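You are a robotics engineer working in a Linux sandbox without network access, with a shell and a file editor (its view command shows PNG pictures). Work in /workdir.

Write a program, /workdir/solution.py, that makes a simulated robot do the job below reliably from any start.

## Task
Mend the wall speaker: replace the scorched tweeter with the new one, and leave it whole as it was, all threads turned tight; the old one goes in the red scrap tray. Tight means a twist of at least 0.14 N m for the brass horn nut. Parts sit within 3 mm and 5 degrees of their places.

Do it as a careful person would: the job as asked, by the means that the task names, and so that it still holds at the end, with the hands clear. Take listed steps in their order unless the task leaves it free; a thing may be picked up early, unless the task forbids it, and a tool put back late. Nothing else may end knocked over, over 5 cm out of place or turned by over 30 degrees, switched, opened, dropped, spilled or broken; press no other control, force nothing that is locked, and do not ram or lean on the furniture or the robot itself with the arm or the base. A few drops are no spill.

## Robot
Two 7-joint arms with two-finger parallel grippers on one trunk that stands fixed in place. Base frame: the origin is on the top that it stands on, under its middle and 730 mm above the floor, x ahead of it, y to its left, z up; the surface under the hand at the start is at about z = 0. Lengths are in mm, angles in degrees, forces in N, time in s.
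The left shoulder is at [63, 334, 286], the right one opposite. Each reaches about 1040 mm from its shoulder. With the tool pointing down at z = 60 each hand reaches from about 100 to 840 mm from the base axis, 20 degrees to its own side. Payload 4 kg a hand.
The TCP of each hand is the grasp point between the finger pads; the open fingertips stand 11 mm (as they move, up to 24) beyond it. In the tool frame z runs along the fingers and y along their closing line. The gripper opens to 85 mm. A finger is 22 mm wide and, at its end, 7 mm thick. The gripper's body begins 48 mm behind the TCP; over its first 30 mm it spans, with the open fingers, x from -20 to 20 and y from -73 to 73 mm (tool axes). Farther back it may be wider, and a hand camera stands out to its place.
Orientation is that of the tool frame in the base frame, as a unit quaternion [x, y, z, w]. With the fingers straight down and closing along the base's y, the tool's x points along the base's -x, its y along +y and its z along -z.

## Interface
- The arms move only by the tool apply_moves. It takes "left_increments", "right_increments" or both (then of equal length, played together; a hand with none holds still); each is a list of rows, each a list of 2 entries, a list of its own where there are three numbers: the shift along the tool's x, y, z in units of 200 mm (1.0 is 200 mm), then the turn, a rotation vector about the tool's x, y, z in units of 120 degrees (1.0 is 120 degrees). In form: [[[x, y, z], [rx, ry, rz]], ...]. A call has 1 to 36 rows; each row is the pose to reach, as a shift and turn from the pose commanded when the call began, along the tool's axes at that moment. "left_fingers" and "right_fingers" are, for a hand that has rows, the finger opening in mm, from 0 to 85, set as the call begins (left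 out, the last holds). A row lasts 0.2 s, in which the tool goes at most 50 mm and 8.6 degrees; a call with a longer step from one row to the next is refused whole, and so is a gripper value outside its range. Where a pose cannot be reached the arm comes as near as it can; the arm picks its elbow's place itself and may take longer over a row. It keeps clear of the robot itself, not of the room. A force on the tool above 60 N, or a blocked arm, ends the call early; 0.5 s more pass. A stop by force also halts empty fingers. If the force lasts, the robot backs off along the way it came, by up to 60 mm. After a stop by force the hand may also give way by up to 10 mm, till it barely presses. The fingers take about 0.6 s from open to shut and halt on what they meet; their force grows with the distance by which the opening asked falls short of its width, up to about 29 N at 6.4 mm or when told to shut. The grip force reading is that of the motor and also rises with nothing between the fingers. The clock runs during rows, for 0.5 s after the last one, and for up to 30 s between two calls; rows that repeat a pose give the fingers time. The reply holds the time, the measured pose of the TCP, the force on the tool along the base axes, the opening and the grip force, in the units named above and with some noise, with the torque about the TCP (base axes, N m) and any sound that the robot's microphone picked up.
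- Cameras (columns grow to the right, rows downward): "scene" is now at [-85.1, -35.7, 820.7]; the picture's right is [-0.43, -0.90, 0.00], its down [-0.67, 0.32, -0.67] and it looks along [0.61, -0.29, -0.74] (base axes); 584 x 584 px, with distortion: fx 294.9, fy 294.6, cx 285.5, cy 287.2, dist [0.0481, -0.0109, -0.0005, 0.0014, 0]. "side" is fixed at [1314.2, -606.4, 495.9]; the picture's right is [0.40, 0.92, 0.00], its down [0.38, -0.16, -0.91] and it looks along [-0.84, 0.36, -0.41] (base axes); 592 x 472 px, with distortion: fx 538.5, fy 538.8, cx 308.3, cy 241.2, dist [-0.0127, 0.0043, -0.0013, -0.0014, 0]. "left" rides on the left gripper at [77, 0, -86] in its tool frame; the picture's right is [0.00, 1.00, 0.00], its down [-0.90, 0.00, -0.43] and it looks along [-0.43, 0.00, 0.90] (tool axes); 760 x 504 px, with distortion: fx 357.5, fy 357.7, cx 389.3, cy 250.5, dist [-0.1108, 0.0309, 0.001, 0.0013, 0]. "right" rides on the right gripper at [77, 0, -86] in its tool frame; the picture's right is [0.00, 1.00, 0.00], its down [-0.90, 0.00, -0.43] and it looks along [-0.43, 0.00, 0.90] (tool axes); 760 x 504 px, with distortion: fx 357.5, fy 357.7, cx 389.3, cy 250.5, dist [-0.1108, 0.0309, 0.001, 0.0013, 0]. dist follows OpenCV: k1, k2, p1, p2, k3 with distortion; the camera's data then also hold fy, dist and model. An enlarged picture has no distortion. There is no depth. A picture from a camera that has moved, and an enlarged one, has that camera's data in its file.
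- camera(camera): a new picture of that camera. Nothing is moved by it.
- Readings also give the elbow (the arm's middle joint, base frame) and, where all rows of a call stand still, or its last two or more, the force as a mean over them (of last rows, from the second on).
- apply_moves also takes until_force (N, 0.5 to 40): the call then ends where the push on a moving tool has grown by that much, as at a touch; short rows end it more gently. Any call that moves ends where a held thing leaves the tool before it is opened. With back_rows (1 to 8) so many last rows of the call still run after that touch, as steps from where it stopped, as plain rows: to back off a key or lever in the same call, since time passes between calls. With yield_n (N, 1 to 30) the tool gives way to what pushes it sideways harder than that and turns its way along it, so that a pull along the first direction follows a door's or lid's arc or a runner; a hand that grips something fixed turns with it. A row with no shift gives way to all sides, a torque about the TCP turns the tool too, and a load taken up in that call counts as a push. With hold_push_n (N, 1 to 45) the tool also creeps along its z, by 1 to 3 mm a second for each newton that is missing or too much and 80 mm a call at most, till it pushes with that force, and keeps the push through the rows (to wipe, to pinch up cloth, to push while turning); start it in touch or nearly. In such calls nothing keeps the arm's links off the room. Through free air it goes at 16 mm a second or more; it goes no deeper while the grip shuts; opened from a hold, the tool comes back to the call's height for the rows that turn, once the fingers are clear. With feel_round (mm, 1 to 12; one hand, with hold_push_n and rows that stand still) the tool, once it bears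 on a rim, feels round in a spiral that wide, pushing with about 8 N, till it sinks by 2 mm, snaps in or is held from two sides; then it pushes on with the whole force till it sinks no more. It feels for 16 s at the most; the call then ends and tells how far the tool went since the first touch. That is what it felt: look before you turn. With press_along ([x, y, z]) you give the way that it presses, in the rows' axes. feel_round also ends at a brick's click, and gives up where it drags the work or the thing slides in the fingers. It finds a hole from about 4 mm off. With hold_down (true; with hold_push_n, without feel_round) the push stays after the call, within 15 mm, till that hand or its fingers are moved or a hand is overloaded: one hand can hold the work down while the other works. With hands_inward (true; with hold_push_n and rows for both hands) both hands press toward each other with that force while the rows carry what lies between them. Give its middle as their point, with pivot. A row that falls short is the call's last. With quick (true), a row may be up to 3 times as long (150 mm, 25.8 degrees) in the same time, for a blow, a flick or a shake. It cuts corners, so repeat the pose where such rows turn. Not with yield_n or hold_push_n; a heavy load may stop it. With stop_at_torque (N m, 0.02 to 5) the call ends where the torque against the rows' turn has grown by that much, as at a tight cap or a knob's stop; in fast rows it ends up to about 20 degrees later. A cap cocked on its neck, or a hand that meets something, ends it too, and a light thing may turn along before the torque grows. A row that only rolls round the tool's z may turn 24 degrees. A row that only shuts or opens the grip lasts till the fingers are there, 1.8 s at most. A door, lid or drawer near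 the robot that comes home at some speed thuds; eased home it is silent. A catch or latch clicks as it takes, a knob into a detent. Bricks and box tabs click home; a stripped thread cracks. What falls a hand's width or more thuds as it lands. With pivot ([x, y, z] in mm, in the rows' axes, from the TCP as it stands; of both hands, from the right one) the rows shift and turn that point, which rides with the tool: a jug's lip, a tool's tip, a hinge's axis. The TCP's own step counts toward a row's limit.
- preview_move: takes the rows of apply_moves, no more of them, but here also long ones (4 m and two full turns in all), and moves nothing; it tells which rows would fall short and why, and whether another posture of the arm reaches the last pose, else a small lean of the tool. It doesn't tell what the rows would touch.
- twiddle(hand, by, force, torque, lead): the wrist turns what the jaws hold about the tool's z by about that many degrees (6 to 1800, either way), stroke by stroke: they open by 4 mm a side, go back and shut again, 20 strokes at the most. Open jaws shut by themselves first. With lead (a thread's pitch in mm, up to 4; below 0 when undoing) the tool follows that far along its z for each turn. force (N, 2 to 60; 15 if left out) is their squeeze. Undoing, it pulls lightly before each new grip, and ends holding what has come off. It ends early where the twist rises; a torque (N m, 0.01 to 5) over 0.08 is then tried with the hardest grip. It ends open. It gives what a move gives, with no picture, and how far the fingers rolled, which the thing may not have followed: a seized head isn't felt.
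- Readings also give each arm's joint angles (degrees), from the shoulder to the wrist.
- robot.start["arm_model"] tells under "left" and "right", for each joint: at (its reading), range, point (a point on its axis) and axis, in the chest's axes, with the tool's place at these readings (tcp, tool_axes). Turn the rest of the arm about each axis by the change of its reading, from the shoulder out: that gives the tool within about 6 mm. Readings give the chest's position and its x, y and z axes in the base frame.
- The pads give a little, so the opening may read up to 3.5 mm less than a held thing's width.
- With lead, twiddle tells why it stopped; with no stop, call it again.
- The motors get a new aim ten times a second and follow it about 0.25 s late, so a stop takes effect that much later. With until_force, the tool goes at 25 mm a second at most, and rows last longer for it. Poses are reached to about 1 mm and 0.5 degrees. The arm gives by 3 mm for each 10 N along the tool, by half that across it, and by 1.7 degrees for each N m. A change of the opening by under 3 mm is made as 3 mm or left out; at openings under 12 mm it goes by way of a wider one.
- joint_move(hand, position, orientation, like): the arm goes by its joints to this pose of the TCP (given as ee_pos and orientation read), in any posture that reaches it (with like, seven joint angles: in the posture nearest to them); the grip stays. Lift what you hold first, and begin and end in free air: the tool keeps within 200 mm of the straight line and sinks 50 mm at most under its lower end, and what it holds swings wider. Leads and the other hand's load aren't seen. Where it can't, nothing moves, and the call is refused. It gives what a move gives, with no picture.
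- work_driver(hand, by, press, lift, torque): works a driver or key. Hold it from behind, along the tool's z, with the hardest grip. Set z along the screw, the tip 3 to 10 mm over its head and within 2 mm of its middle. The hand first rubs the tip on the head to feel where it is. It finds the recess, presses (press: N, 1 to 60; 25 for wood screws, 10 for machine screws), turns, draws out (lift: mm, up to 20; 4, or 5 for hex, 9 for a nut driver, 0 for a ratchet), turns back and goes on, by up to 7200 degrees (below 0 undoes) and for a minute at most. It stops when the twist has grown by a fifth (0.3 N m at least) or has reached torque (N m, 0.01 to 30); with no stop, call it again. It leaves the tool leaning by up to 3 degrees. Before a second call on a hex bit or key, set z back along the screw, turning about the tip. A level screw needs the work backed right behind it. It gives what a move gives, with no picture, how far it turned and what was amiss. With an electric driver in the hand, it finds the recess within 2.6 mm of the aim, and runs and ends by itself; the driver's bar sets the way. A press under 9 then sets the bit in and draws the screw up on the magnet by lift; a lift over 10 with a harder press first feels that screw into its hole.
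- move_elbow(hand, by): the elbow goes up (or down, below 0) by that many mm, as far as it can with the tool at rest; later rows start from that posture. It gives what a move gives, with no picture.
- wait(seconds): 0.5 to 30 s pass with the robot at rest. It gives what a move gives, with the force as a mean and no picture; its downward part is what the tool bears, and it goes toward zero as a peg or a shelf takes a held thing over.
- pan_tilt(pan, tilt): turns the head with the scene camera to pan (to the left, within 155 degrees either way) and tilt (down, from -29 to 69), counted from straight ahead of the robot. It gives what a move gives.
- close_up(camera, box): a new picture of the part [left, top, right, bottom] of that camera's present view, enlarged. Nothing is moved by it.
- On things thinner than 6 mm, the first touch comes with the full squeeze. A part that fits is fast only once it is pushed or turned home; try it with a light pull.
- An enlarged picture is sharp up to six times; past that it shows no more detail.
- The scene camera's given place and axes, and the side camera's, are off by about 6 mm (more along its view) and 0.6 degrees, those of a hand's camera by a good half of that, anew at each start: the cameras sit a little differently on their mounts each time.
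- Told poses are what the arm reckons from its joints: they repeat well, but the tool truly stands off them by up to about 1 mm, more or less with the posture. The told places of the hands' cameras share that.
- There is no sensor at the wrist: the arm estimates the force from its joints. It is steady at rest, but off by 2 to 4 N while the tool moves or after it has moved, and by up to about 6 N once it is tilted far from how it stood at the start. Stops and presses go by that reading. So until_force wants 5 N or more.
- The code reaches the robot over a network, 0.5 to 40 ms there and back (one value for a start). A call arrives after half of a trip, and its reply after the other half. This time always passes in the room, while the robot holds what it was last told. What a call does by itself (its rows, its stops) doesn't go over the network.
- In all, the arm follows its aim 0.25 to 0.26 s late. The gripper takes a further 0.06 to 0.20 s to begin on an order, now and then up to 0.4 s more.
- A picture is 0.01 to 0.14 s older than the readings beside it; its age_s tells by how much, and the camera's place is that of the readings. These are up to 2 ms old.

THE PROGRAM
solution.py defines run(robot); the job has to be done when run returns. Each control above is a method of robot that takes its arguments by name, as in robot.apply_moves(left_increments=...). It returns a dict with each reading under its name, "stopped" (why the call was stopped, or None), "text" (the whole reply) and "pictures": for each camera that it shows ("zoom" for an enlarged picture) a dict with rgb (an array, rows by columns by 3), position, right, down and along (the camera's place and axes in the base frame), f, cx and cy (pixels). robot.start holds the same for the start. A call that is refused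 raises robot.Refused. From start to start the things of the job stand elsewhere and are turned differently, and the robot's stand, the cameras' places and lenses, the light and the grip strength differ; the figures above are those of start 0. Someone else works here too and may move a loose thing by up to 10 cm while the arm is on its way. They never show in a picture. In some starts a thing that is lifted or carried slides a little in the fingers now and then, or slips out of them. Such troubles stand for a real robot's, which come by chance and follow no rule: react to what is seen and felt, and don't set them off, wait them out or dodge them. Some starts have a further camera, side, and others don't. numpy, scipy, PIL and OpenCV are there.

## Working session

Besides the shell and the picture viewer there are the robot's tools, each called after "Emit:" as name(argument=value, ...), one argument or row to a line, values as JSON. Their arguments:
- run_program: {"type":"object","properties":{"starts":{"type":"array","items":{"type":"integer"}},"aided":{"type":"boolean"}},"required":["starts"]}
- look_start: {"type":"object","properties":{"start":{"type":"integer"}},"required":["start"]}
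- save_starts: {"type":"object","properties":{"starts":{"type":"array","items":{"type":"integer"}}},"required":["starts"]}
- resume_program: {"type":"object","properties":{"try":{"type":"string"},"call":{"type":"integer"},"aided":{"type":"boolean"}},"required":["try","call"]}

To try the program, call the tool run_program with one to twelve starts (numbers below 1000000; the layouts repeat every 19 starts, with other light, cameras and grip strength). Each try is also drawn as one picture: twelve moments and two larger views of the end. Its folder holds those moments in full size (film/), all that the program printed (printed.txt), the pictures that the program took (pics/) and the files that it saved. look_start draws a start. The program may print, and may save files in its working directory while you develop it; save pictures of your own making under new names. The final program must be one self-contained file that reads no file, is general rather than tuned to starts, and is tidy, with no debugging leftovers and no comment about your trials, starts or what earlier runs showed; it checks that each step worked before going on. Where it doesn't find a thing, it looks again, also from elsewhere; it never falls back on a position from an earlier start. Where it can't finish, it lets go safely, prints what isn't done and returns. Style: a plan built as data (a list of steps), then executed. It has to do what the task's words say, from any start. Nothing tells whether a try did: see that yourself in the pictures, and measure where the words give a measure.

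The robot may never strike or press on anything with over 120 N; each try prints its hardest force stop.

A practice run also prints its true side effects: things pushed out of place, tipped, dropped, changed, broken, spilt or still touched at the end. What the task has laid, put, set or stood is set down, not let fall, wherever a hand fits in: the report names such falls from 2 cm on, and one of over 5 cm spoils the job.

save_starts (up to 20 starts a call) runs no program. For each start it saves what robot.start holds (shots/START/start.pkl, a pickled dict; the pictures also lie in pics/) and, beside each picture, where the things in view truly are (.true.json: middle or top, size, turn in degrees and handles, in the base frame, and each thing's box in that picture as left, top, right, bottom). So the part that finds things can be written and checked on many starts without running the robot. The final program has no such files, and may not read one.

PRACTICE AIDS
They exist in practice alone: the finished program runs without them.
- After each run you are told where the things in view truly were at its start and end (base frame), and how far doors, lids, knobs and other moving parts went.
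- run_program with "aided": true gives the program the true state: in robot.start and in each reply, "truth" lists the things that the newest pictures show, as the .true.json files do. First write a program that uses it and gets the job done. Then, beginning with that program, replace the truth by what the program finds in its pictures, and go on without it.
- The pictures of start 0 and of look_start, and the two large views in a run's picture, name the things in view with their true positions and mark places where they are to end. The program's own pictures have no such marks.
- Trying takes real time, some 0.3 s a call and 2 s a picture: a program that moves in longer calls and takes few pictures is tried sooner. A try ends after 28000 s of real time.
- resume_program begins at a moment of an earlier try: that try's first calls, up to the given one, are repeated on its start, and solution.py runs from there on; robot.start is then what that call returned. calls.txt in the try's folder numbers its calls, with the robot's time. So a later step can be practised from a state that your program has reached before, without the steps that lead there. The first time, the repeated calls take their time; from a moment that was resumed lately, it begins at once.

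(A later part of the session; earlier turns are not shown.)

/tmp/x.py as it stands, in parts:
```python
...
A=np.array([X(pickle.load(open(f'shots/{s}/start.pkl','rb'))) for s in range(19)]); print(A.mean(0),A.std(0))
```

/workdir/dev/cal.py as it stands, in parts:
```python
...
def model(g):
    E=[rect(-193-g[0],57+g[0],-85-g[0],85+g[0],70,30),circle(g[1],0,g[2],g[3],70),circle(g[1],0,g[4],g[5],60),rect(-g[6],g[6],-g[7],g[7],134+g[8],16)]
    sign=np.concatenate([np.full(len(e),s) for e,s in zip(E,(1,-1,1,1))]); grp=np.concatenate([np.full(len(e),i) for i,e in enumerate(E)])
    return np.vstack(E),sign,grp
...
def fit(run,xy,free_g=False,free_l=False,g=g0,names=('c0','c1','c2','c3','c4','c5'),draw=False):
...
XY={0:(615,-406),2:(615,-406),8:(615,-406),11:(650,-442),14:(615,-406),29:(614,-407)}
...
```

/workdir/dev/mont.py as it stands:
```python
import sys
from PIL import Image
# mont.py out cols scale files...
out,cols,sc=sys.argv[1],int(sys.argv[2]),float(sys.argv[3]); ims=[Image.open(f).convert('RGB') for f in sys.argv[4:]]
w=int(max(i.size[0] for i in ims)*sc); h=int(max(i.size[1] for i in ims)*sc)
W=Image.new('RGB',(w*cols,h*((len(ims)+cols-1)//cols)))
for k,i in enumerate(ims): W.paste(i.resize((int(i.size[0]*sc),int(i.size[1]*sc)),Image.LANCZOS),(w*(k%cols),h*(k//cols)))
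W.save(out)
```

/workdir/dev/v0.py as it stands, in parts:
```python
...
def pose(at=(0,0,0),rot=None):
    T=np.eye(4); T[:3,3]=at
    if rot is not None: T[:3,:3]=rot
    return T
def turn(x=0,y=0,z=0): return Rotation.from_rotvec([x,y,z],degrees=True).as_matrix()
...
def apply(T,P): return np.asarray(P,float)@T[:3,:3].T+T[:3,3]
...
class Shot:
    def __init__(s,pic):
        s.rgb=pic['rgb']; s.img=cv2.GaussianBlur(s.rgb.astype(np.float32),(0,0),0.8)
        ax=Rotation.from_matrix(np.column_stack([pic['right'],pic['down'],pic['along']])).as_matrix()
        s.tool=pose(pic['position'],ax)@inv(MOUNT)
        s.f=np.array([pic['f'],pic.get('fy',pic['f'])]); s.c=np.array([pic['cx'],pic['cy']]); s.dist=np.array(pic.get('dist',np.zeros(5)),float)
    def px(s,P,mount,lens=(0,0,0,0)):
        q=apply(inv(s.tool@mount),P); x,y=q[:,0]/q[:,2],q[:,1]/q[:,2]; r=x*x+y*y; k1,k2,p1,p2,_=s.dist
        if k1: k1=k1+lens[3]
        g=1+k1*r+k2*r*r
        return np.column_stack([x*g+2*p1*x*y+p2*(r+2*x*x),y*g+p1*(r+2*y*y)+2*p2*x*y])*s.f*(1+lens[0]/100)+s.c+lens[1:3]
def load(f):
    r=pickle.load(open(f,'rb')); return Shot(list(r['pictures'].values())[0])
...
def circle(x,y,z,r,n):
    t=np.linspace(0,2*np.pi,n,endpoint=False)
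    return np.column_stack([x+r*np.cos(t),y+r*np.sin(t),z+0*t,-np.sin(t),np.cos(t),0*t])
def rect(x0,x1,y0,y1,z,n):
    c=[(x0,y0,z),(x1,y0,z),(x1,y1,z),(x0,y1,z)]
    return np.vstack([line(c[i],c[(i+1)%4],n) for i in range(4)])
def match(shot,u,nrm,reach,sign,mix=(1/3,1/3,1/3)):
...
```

View /tmp/a.png

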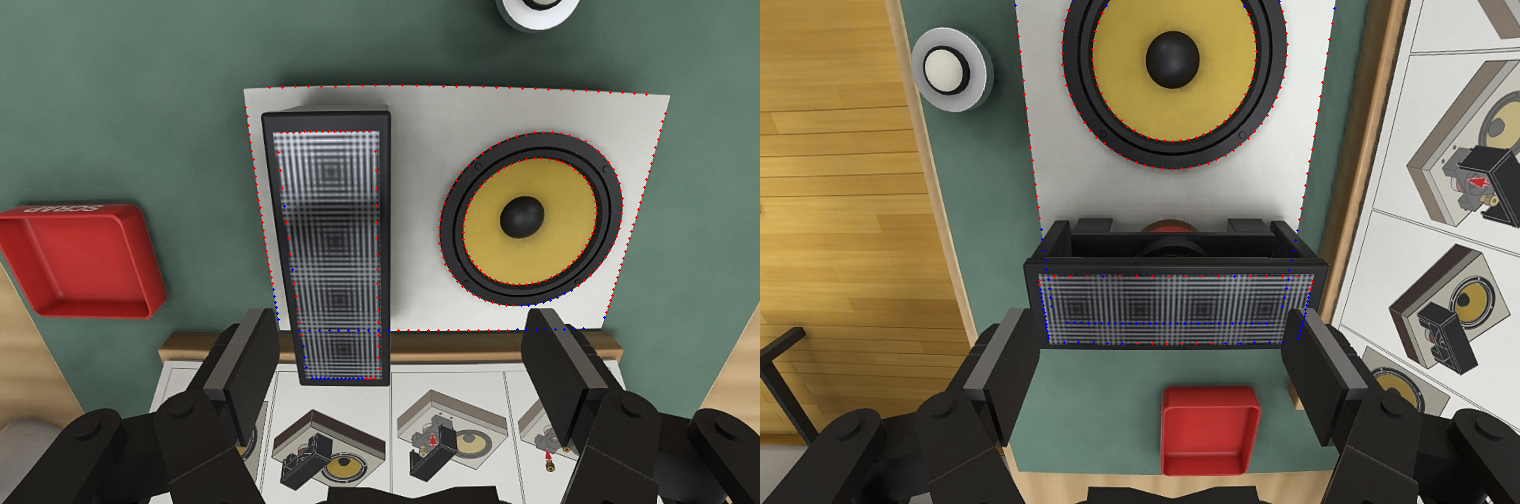

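```bash
cd /workdir/dev; cat > cal2.py <<'E'
from cal import *
g=np.array([0,-120,72.3,61.15,69.5,45,20.65,68,1.2])
for s,xy in XY.items(): fit(f'../runs/013_start{s}',xy,False,True,g)
tiles=[]
for s,xy in XY.items():
    M,T=fit(f'../runs/013_start{s}',xy,False,False,g)
    sh=load(f'../runs/013_start{s}/c0.pkl'); row=[]
    for sg in (-1,1):
        P=np.array([[11,sg*42.6,11],[11,sg*49.6,11],[-11,sg*42.6,11],[11,sg*42.6,-26.5]]); u=sh.px(apply(sh.tool,P),M)
        c=u[0]; K=5; A=np.array([[K,0,150-K*c[0]],[0,K,70-K*c[1]]]); im=cv2.warpAffine(sh.rgb[...,::-1],A,(300,300),flags=cv2.INTER_CUBIC)
        im=(255*(im/255)**0.6).astype(np.uint8)
        for q in u: cv2.drawMarker(im,tuple(np.round(A@[*q,1]).astype(int).tolist()),(0,0,255),cv2.MARKER_CROSS,14,1)
        row.append(im)
    tiles.append(np.vstack(row))
cv2.imwrite('/tmp/a.png',np.hstack(tiles))
E
python3 cal2.py
```

```text
3_start0 mount [-0.34 -4.61 -0.65] [-0.01  0.21 -0.17] pose [ 614.2  -405.47  135.17] guard [-0.01  0.16  0.01] lens [-0.03 -0.43 -0.55 -0.  ] mad [0.11 0.11 0.08 0.09 0.13 0.15]
3_start2 mount [-2.88 -1.47  5.66] [ 0.13 -0.24 -0.29] pose [ 614.   -405.6   135.38] guard [0.   0.23 0.01] lens [-0.01 -0.47 -0.59 -0.  ] mad [0.13 0.13 0.16 0.13 0.11 0.14]
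3_start8 mount [-2.07 -1.79  4.92] [ 0.27 -0.    0.17] pose [ 614.17 -406.66  135.23] guard [0.03 0.16 0.02] lens [-0.09 -0.55 -0.89  0.  ] mad [0.18 0.16 0.16 0.14 0.18 0.14]
_start11 mount [-1.66 -3.66 -4.35] [0.01 0.4  0.34] pose [ 651.07 -441.92  134.96] guard [0.13 0.17 0.  ] lens [ 0.24 -0.13 -0.99  0.  ] mad [0.2  0.35 0.18 0.23 0.25 0.18]
_start14 mount [ 0.43 -0.09  5.91] [-0.12 -0.07 -0.05] pose [ 615.27 -407.03  134.77] guard [ 0.14  0.09 -0.  ] lens [-0.02  0.16 -0.72  0.  ] mad [0.13 0.19 0.11 0.1  0.1  0.18]
_start29 mount [-1.24  1.32 -2.12] [ 0.38 -0.42  0.17] pose [ 614.3  -406.27  134.92] guard [ 0.15  0.26 -0.  ] lens [-0.04 -0.96 -1.32  0.  ] mad [0.13 0.15 0.15 0.18 0.17 0.14]
3_start0 mount [-0.39 -4.62 -0.76] [-0.08  0.28 -0.22] pose [ 614.19 -405.48  135.23] guard [-0.02  0.17  0.  ] lens [0. 0. 0. 0.] mad [0.09 0.1  0.1  0.11 0.14 0.16]
3_start2 mount [-2.92 -1.48  5.54] [ 0.06 -0.16 -0.36] pose [ 613.98 -405.62  135.46] guard [-0.01  0.23  0.01] lens [0. 0. 0. 0.] mad [0.14 0.12 0.19 0.13 0.11 0.13]
3_start8 mount [-2.12 -1.81  4.82] [0.15 0.09 0.06] pose [ 614.14 -406.7   135.36] guard [ 0.    0.18 -0.01] lens [0. 0. 0. 0.] mad [0.18 0.16 0.14 0.16 0.23 0.18]
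_start11 mount [-1.88 -3.67 -3.96] [-0.12  0.43  0.26] pose [ 651.07 -441.98  135.05] guard [ 0.14  0.17 -0.01] lens [0. 0. 0. 0.] mad [0.22 0.37 0.19 0.21 0.28 0.17]
_start14 mount [ 0.41 -0.13  5.85] [-0.22 -0.08 -0.08] pose [ 615.28 -407.04  134.79] guard [ 0.15  0.1  -0.01] lens [0. 0. 0. 0.] mad [0.15 0.18 0.13 0.1  0.11 0.15]
_start29 mount [-1.33  1.33 -2.25] [ 0.21 -0.27  0.03] pose [ 614.27 -406.34  135.1 ] guard [ 0.15  0.26 -0.05] lens [0. 0. 0. 0.] mad [0.13 0.14 0.17 0.15 0.21 0.2 ]
```

View /tmp/a.png

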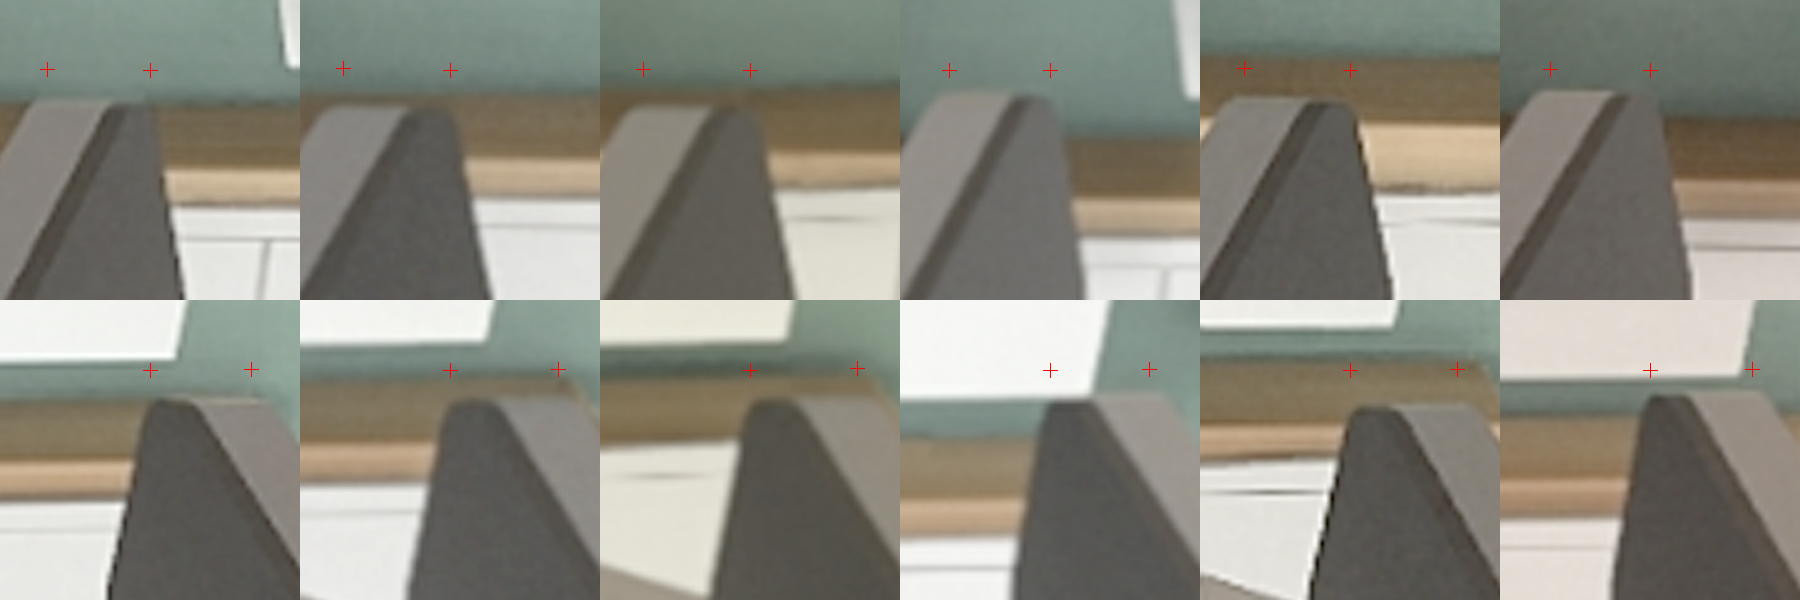

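```bash
cd /workdir/dev; sed -i "s/s.c=np.array(\[pic\['cx'\],pic\['cy'\]\])/s.c=np.array([pic['cx'],pic['cy']])-.5/" v0.py; cat > geo.py <<'E'
from cal import *
g=np.array([0,-120,72.3,61.15,69.5,45,20.65,68,1.2])
M,T0=fit('../runs/013_start0',XY[0],False,False,g)
def gfit(shots,fn,p,reaches=(6,4,3,2),tag='',names=None,scale=True):
    p=np.array(p,float)
    for reach in reaches:
        obs=[]; E,sign=fn(p)
        for s in shots:
            h,w=s.rgb.shape[:2]; k=max(1,s.f[0]/357*.7)
            u=s.px(E[:,:3],M); t=s.px(E[:,:3]+.3*E[:,3:],M)-u; n=np.column_stack([t[:,1],-t[:,0]]); n/=np.linalg.norm(n,axis=1)[:,None]
            off,st=match(s,u,n,round(reach*k),sign); ok=(u>8).all(1)&(u<[w-8,h-8]).all(1)&(st>2.5)
            obs.append((s,ok,u+n*off[:,None],n))
        res=lambda q: np.concatenate([((s.px(fn(q)[0][:,:3],M)-m)*n).sum(1)[ok] for s,ok,m,n in obs])
        p=least_squares(lambda q: np.r_[res(q),(q-p)*.05],p,loss='cauchy',f_scale=max(.3,reach/8)).x
    print(tag,p,'mad %.2f'%np.median(abs(res(p))),len(res(p))); return p
def W(T,E): return np.hstack([apply(T,E[:,:3]),E[:,3:]@T[:3,:3].T])
def spk(s):
    def fn(p):
        E,sign,grp=model(g); k=grp<3; return W(pose((p[0],p[1],0),turn(z=p[2])),E[k]),sign[k]
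    p=gfit([s],fn,[T0[0,3],T0[1,3],135.2],tag='speaker'); return pose((p[0],p[1],0),turn(z=p[2]))
L=lambda r,*n:[load(f'../runs/{r}_start0/{x}.pkl') for x in n]
def circ(shots,T,x,y,z,r,sign,tag):
    return gfit(shots,lambda p:(W(T,circle(*p,60)),sign),[x,y,z,r],tag=tag)
def draw(s,T,E,name):
    im=(255*(s.rgb[...,::-1]/255)**.7).astype(np.uint8).copy()
    for q in s.px(apply(T,E[:,:3]),M): cv2.circle(im,tuple(np.round(q*16).astype(int).tolist()),14,(0,255,0),-1,cv2.LINE_AA,4)
    cv2.imwrite(name,im)
if __name__=='__main__':
    h=L('007','h0','h0z','h1','h2'); T=spk(h[0]); spk(h[2]); spk(h[3])
    circ(h,T,0,0,70,20,-1,'seat')
    for x in (-16,16):
        for y in (-71,71): circ(h,T,x,y,70,3.5,-1,'peg')
    r=L('007','r0','r0z','r1','r1z','p0')[:4]
    circ(r,T,0,0,93,26,0,'ring outer'); circ(r,T,0,0,93,16.2,0,'ring inner')
    n=L('003','n0','n0z','n1','n1z'); Tn=spk(n[0])
    for y in (-48,48): circ(n,Tn,0,y,121,3.3,-1,'bore'); circ(n,Tn,0,y,121,10.8,0,'nut top')
    circ(n,Tn,0,0,109,26,0,'horn')
    tw=np.vstack([circle(0,0,82,26,60),circle(0,0,70,26,60),circle(0,0,82,15,40),circle(0,0,88,15,40),circle(0,-48,111,3,12)])
    draw(L('007','t0z')[0],T,tw,'/tmp/d0.png')
    pl=np.vstack([rect(-27,27,-59,59,98,20),rect(-27,27,-59,59,93,20),rect(-27,27,37,59,70,8),rect(-27,27,-59,-37,70,8),circle(0,0,109,26,60),circle(0,0,98,26,60),circle(0,0,98,14,40)]+[circle(0,y,z,r,30) for y in (-48,48) for z,r in ((121,11),(109,11),(98,7.5))])
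    draw(n[3],Tn,pl,'/tmp/d1.png'); draw(n[1],Tn,pl,'/tmp/d2.png')
    gd=np.vstack([rect(-27,27,-76,76,134,20),rect(-27,27,-76,76,127,20),rect(-27,27,66,76,70,8),rect(-27,27,-76,-66,70,8),rect(-20.65,20.65,-68,68,135.2,20)])
    draw(L('002','v2z')[0],T0,gd,'/tmp/d3.png')
E
python3 geo.py; python3 mont.py /tmp/a.png 2 1.2 /tmp/d[0-3].png
```

```text
3_start0 mount [-0.33 -4.63 -0.73] [-0.01  0.2  -0.16] pose [ 614.2  -405.46  135.15] guard [-0.01  0.16  0.02] lens [0. 0. 0. 0.] mad [0.11 0.11 0.09 0.09 0.13 0.19]
speaker [ 614.59 -405.38  135.11] mad 0.26 221
speaker [ 614.3  -405.34  135.06] mad 0.39 217
speaker [ 614.7  -405.85  135.09] mad 0.15 250
seat [ 0.09  0.06 70.13 20.24] mad 0.21 237
peg [-17.89 -70.02  70.75   3.75] mad 0.15 180
peg [-18.02  70.73  69.31   3.69] mad 0.21 180
peg [ 18.01 -70.03  70.91   3.75] mad 0.13 180
peg [18.07 70.61 69.49  3.68] mad 0.21 180
ring outer [-0.27 -0.41 94.27 25.76] mad 0.33 180
ring inner [-0.31  0.12 93.69 15.92] mad 0.30 177
speaker [ 614.08 -405.48  135.16] mad 0.10 241
bore [  0.06 -47.92 121.79   3.2 ] mad 0.20 235
nut top [  0.1  -47.94 121.26  10.84] mad 0.33 240
bore [ -0.01  48.27 121.7    3.19] mad 0.17 240
nut top [  0.03  48.25 121.19  10.88] mad 0.32 238
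horn [  0.04   0.15 109.71  25.61] mad 0.29 210
```

View /tmp/a.png

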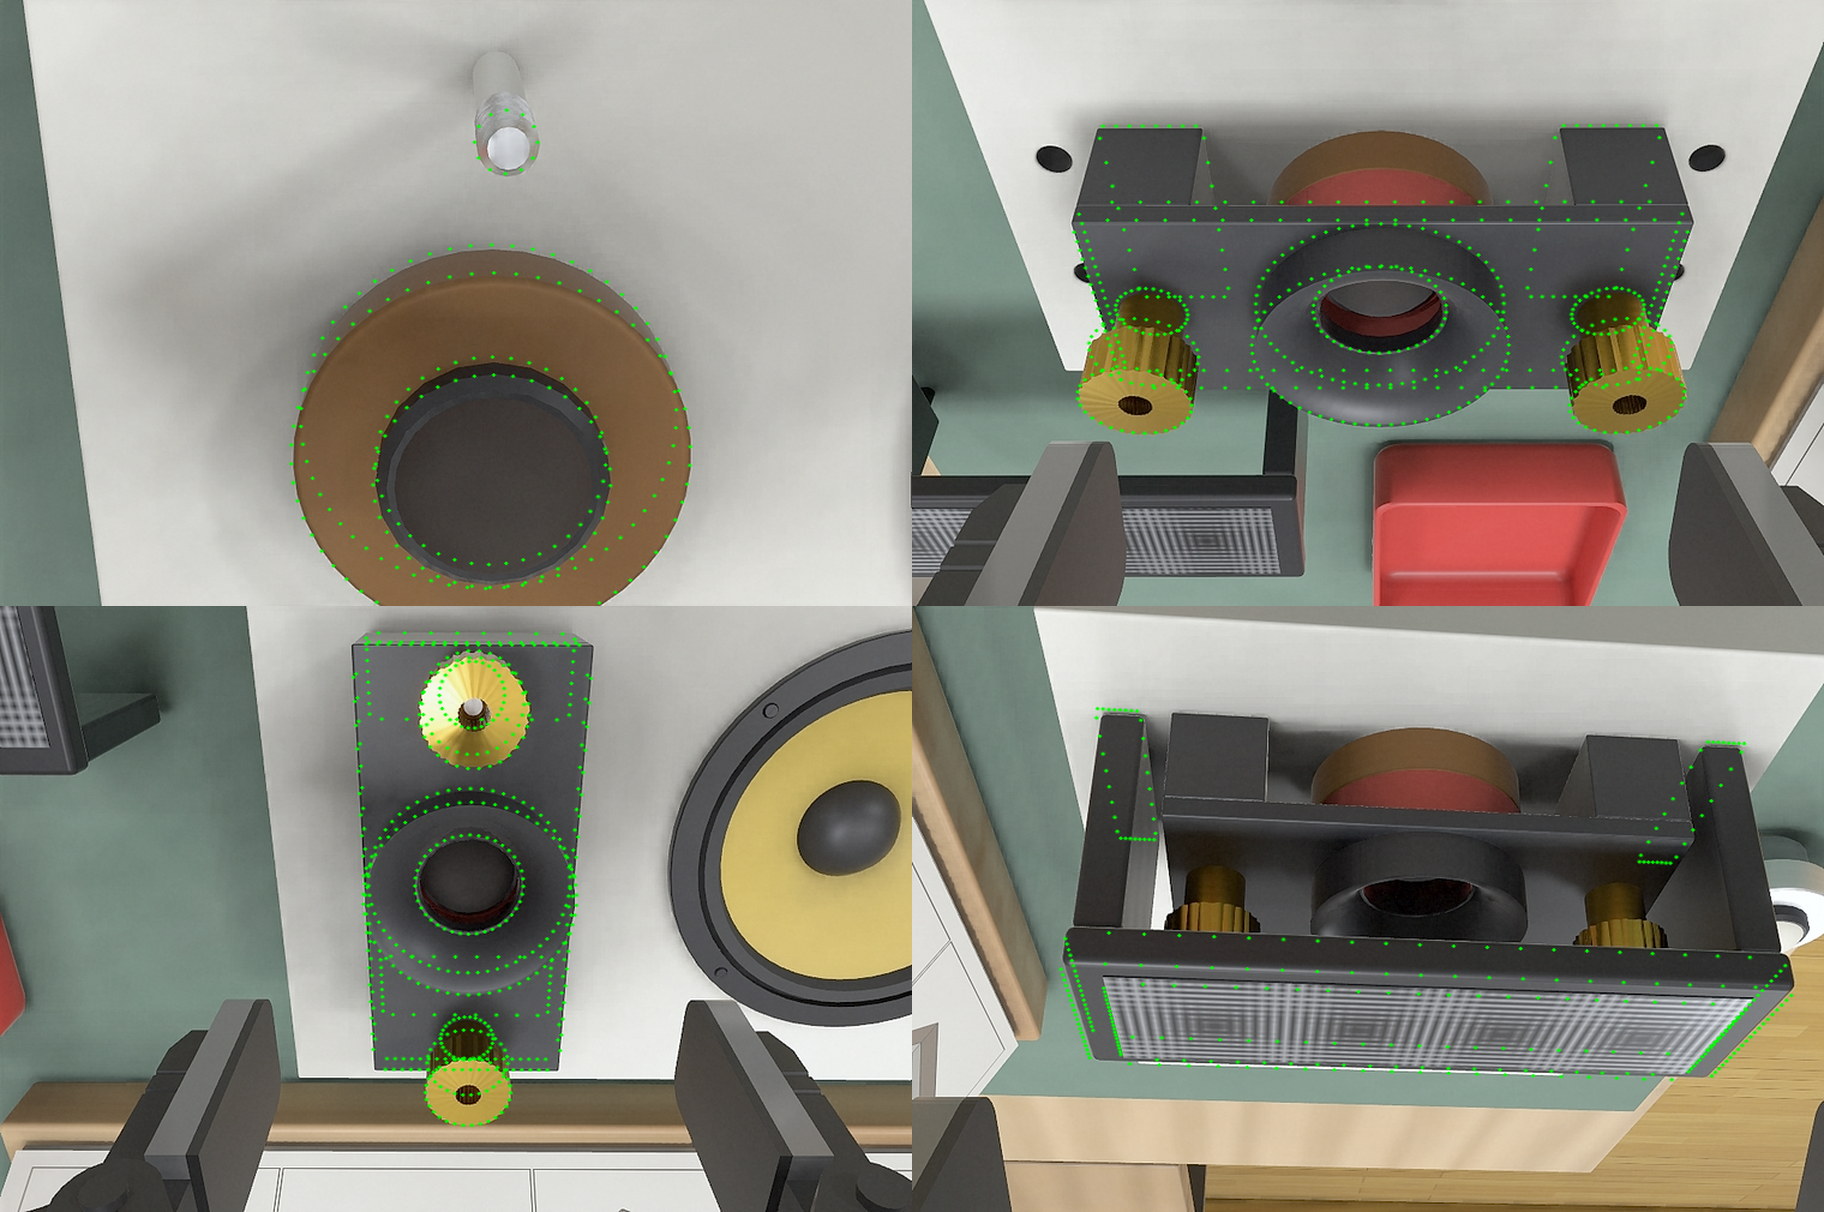

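```bash
cd /workdir; ls; ls dev runs; cat dev/lib0.py; cat dev/v0.py
```

```text
dev
pics
runs
shots
solution.py
start0
dev:
cal.py
cal2.py
geo.py
lib0.py
mont.py
t1.py
v0.py

runs:
002_start0
003_start0
004_start0
005_start0
006_start0
007_start0
008_start0
009_start0
010_start0
011_start0
012_start0
013_start0
013_start11
013_start14
013_start2
013_start29
013_start8
014_start0
import numpy as np, math, pickle
np.set_printoptions(suppress=True)
from scipy.spatial.transform import Rotation as Rot
from PIL import Image

def down(yaw):
    """tool z down, tool x along the heading yaw"""
    a=math.radians(yaw); x=np.array([math.cos(a),math.sin(a),0]); z=np.array([0,0,-1.])
    return np.column_stack([x,np.cross(z,x),z])
def rot(axis,deg):
    axis=np.array(axis,float); return Rot.from_rotvec(axis/np.linalg.norm(axis)*math.radians(deg)).as_matrix()
class Arm:
    def __init__(s,robot,hand='right'):
        s.r=robot; s.h=hand; s.last=robot.start; s.sync()
    def sync(s):
        s.p=np.array(s.last[s.h+'_ee_pos'],float); s.R=Rot.from_quat(s.last[s.h+'_orientation']).as_matrix()
    def show(s,tag=''):
        l=s.last; h=s.h
        print(tag,'t',l['time'],'p',np.round(RS.T@(np.array(l[h+'_ee_pos'])-S0),1),'F',l[h+'_contact_force'],'Tz',l[h+'_torque'][2],'o',l[h+'_opening'],'g',l[h+'_gripper_force'],'q',[round(q) for q in l[h+'_joint angles']],'STOP' if l['stopped'] else '')
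    def go(s,p=None,R=None,fingers=None,step=35,turn=7,hold=0,tag='',**kw):
        p=s.p if p is None else np.array(p,float); R=s.R if R is None else R
        d=s.R.T@(p-s.p); w=Rot.from_matrix(s.R.T@R).as_rotvec(degrees=True)
        n=max(1,math.ceil(np.linalg.norm(d)/step),math.ceil(np.linalg.norm(w)/turn))
        if n+hold>36:
            s.go(s.p+(p-s.p)/2,s.R@Rot.from_rotvec(w/2,degrees=True).as_matrix(),fingers,step,turn,0,tag,**kw)
            return s.go(p,R,fingers,step,turn,hold,tag,**kw)
        rows=[[(d*min(k,n)/n/200).tolist(),(w*min(k,n)/n/120).tolist()] for k in range(1,n+1+hold)]
        a={s.h+'_increments':rows}
        if fingers is not None: a[s.h+'_fingers']=fingers
        s.last=s.r.apply_moves(**a,**kw)
        if s.last['stopped'] or 'hold_push_n' in kw or 'yield_n' in kw: s.sync()
        else: s.p,s.R=p,R
        if tag not in ('','#'): s.show(tag)
        return s.last
    def cam(s,name,cam=None,box=None):
        cam=cam or s.h
        if box is None: r=s.r.camera(camera=cam); pic=r['pictures'][cam]
        else: r=s.r.close_up(camera=cam,box=box); pic=r['pictures']['zoom']
        Image.fromarray(pic['rgb']).save(name+'.png')
        r['read']={k:v for k,v in s.last.items() if k.startswith('right')}; pickle.dump(r,open(name+'.pkl','wb'))
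        return pic
    def view(s,target,dist,R):
        """put the camera so that it looks at target from dist"""
        along=R@np.array([-0.43,0,0.903]); c=np.array(target)-dist*along
        s.go(c-R@np.array([77,0,-86.]),R)
S0=np.array([615.,-406.,0]); RS=rot([0,0,1],135)
def S(x,y,z): return S0+RS@np.array([x,y,z],float)
def planar(p,R):
    w=np.array(p)-309.5*R[:,2]-np.array([60,-330,285.8])
    az=math.degrees(math.atan2(w[1],w[0])); r=math.hypot(w[0],w[1]); d=min(np.linalg.norm(w),734)
    q2=90-math.degrees(math.atan2(w[2],r)+math.acos((420.8**2+d*d-314.3**2)/(2*420.8*d)))
    q4=180-math.degrees(math.acos((420.8**2+314.3**2-d*d)/(2*420.8*314.3)))
    yaw=math.degrees(math.atan2(R[1,0],R[0,0]))
    return [az,q2,0,q4,0,180-q2-q4,(yaw-az+180)%360-180]
def jm(a,p,R):
    a.last=a.r.joint_move(hand=a.h,position=list(map(float,p)),orientation=Rot.from_matrix(R).as_quat().tolist(),like=planar(p,R))
    a.p=np.array(p,float); a.R=R; a.show('jm')
def truth(a,*names):
    for t in a.last.get('truth',[]):
        if any(n in t['name'] for n in names): print('   ',t['name'],np.round(RS.T@(np.array(t['centre'])-S0),1),t['yaw'],'tilt',t['tilt'],t['foot_top_z'],{k:v for k,v in t.items() if k not in ('box','name','centre','size','yaw','tilt','foot_top_z')})
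def tail(r):
    t=r['text'].split('\n'); i=[k for k,l in enumerate(t) if l.startswith('head pan')][0]
    print('   >>',' | '.join(l for l in t[i+1:] if not l.startswith('truth'))[:700], {k:v for k,v in r.items() if not k.startswith(('left','right','chest','head','text','pictures','truth','time','stopped'))})
def tw(a,**kw):
    a.last=a.r.twiddle(hand=a.h,**kw); a.sync(); a.show('tw %s'%kw); tail(a.last); print('   yaw',math.degrees(math.atan2(a.R[1,0],a.R[0,0])))
def roll(a,deg,fingers=None,dz=0,hold=0,step=23.5,tag='roll',**kw):
    """deg: counter-clockwise from above"""
    n=math.ceil(abs(deg)/step)
    rows=[[[0,0,-dz*min(k,n)/n/200],[0,0,-deg*min(k,n)/n/120]] for k in range(1,n+1+hold)]
    A={a.h+'_increments':rows}
    if fingers is not None: A[a.h+'_fingers']=fingers
    a.last=a.r.apply_moves(**A,**kw)
    if a.last['stopped'] or 'hold_push_n' in kw: a.sync()
    else: a.p=a.p-dz*a.R[:,2]; a.R=a.R@rot([0,0,1],-deg)
    a.show(tag)
def meas(a):
    return np.array(a.last['right_ee_pos']),Rot.from_quat(a.last['right_orientation']).as_matrix()
def settle(a,p,R,n=4,tol=0.2):
    for i in range(n):
        mp,mR=meas(a); e=p-mp; w=Rot.from_matrix(R@mR.T).as_rotvec(degrees=True)
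        print('    err',np.round(e,2),np.round(w,2))
        if np.linalg.norm(e)<tol and np.linalg.norm(w)<0.2: break
        a.go(a.p+e,Rot.from_rotvec(w,degrees=True).as_matrix()@a.R,tag='s')
def probe(a,x,y,z0,z1,offs,f=6):
    for dx,dy in offs:
        a.go(S(x+dx,y+dy,z0),down(45),tag='#'); m=np.round(RS.T@(meas(a)[0]-S0)-[x,y,0],1)
        a.go(S(x+dx,y+dy,z1),step=2,until_force=f,tag='#'); e=np.round(RS.T@(meas(a)[0]-S0)-[x,y,0],1)
        print('PROBE',(dx,dy),m[:2],'->',e,a.last['right_contact_force'],a.last['right_opening'],bool(a.last['stopped']))
        a.go(S(x+dx,y+dy,z0),down(45),step=5,tag='#')
def put(a,x,y,z,op,R=None):
    a.go(S(x,y,z+8),R); a.go(S(x,y,z-5),step=2,until_force=5,tag='down'); a.go(fingers=op); a.go(S(x,y,z+45))
import math, pickle, glob, numpy as np, cv2
from scipy.spatial.transform import Rotation
from scipy.optimize import least_squares
from scipy import ndimage
np.set_printoptions(suppress=True,precision=2,linewidth=170)
def pose(at=(0,0,0),rot=None):
    T=np.eye(4); T[:3,3]=at
    if rot is not None: T[:3,:3]=rot
    return T
def turn(x=0,y=0,z=0): return Rotation.from_rotvec([x,y,z],degrees=True).as_matrix()
def step(v): return pose(v[:3],turn(*v[3:6]))
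inv=np.linalg.inv
def apply(T,P): return np.asarray(P,float)@T[:3,:3].T+T[:3,3]
MOUNT=pose((77,0,-86.2),turn(y=-25.5)@turn(z=90))
class Shot:
    def __init__(s,pic):
        s.rgb=pic['rgb']; s.img=cv2.GaussianBlur(s.rgb.astype(np.float32),(0,0),0.8)
        ax=Rotation.from_matrix(np.column_stack([pic['right'],pic['down'],pic['along']])).as_matrix()
        s.tool=pose(pic['position'],ax)@inv(MOUNT)
        s.f=np.array([pic['f'],pic.get('fy',pic['f'])]); s.c=np.array([pic['cx'],pic['cy']])-.5; s.dist=np.array(pic.get('dist',np.zeros(5)),float)
    def px(s,P,mount,lens=(0,0,0,0)):
        q=apply(inv(s.tool@mount),P); x,y=q[:,0]/q[:,2],q[:,1]/q[:,2]; r=x*x+y*y; k1,k2,p1,p2,_=s.dist
        if k1: k1=k1+lens[3]
        g=1+k1*r+k2*r*r
        return np.column_stack([x*g+2*p1*x*y+p2*(r+2*x*x),y*g+p1*(r+2*y*y)+2*p2*x*y])*s.f*(1+lens[0]/100)+s.c+lens[1:3]
def load(f):
    r=pickle.load(open(f,'rb')); return Shot(list(r['pictures'].values())[0])
def line(a,b,n):
    a,b=np.array(a,float),np.array(b,float); t=np.linspace(.06,.94,n)[:,None]
    return np.hstack([a+(b-a)*t,np.tile((b-a)/np.linalg.norm(b-a),(n,1))])
def circle(x,y,z,r,n):
    t=np.linspace(0,2*np.pi,n,endpoint=False)
    return np.column_stack([x+r*np.cos(t),y+r*np.sin(t),z+0*t,-np.sin(t),np.cos(t),0*t])
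def rect(x0,x1,y0,y1,z,n):
    c=[(x0,y0,z),(x1,y0,z),(x1,y1,z),(x0,y1,z)]
    return np.vstack([line(c[i],c[(i+1)%4],n) for i in range(4)])
def match(shot,u,nrm,reach,sign,mix=(1/3,1/3,1/3)):
    t=np.arange(-reach-1,reach+1.01,.5); g=u[:,None,:]+nrm[:,None,:]*t[None,:,None]
    prof=cv2.remap(shot.img,g[...,0].astype(np.float32),g[...,1].astype(np.float32),cv2.INTER_CUBIC,borderMode=cv2.BORDER_REPLICATE)
    d=prof[:,2:]-prof[:,:-2]; t=t[1:-1]
    e=np.where(np.reshape(sign,(-1,1))==0,np.linalg.norm(d,axis=2)/1.7,d@np.array(mix)*np.reshape(sign,(-1,1)))
    peak=(e[:,1:-1]>=e[:,:-2])&(e[:,1:-1]>e[:,2:])
    k=np.argmax(np.where(peak,e[:,1:-1],0)*np.exp(-.5*(t[1:-1]/reach)**2),1)+1; i=np.arange(len(u))
    a,b,c=e[i,k-1],e[i,k],e[i,k+1]
    return t[k]+.25*(a-c)/np.minimum(a-2*b+c,-1e-6),np.where(peak[i,k-1],b,0)
def hid_box(eye,P,lo,hi):
    d=P-eye; d=np.where(abs(d)<1e-9,1e-9,d); a,b=(np.array(lo)-eye)/d,(np.array(hi)-eye)/d
    n,f=np.minimum(a,b).max(1),np.maximum(a,b).min(1)
    return (n<f)&(n<0.999)&(f>0)
```

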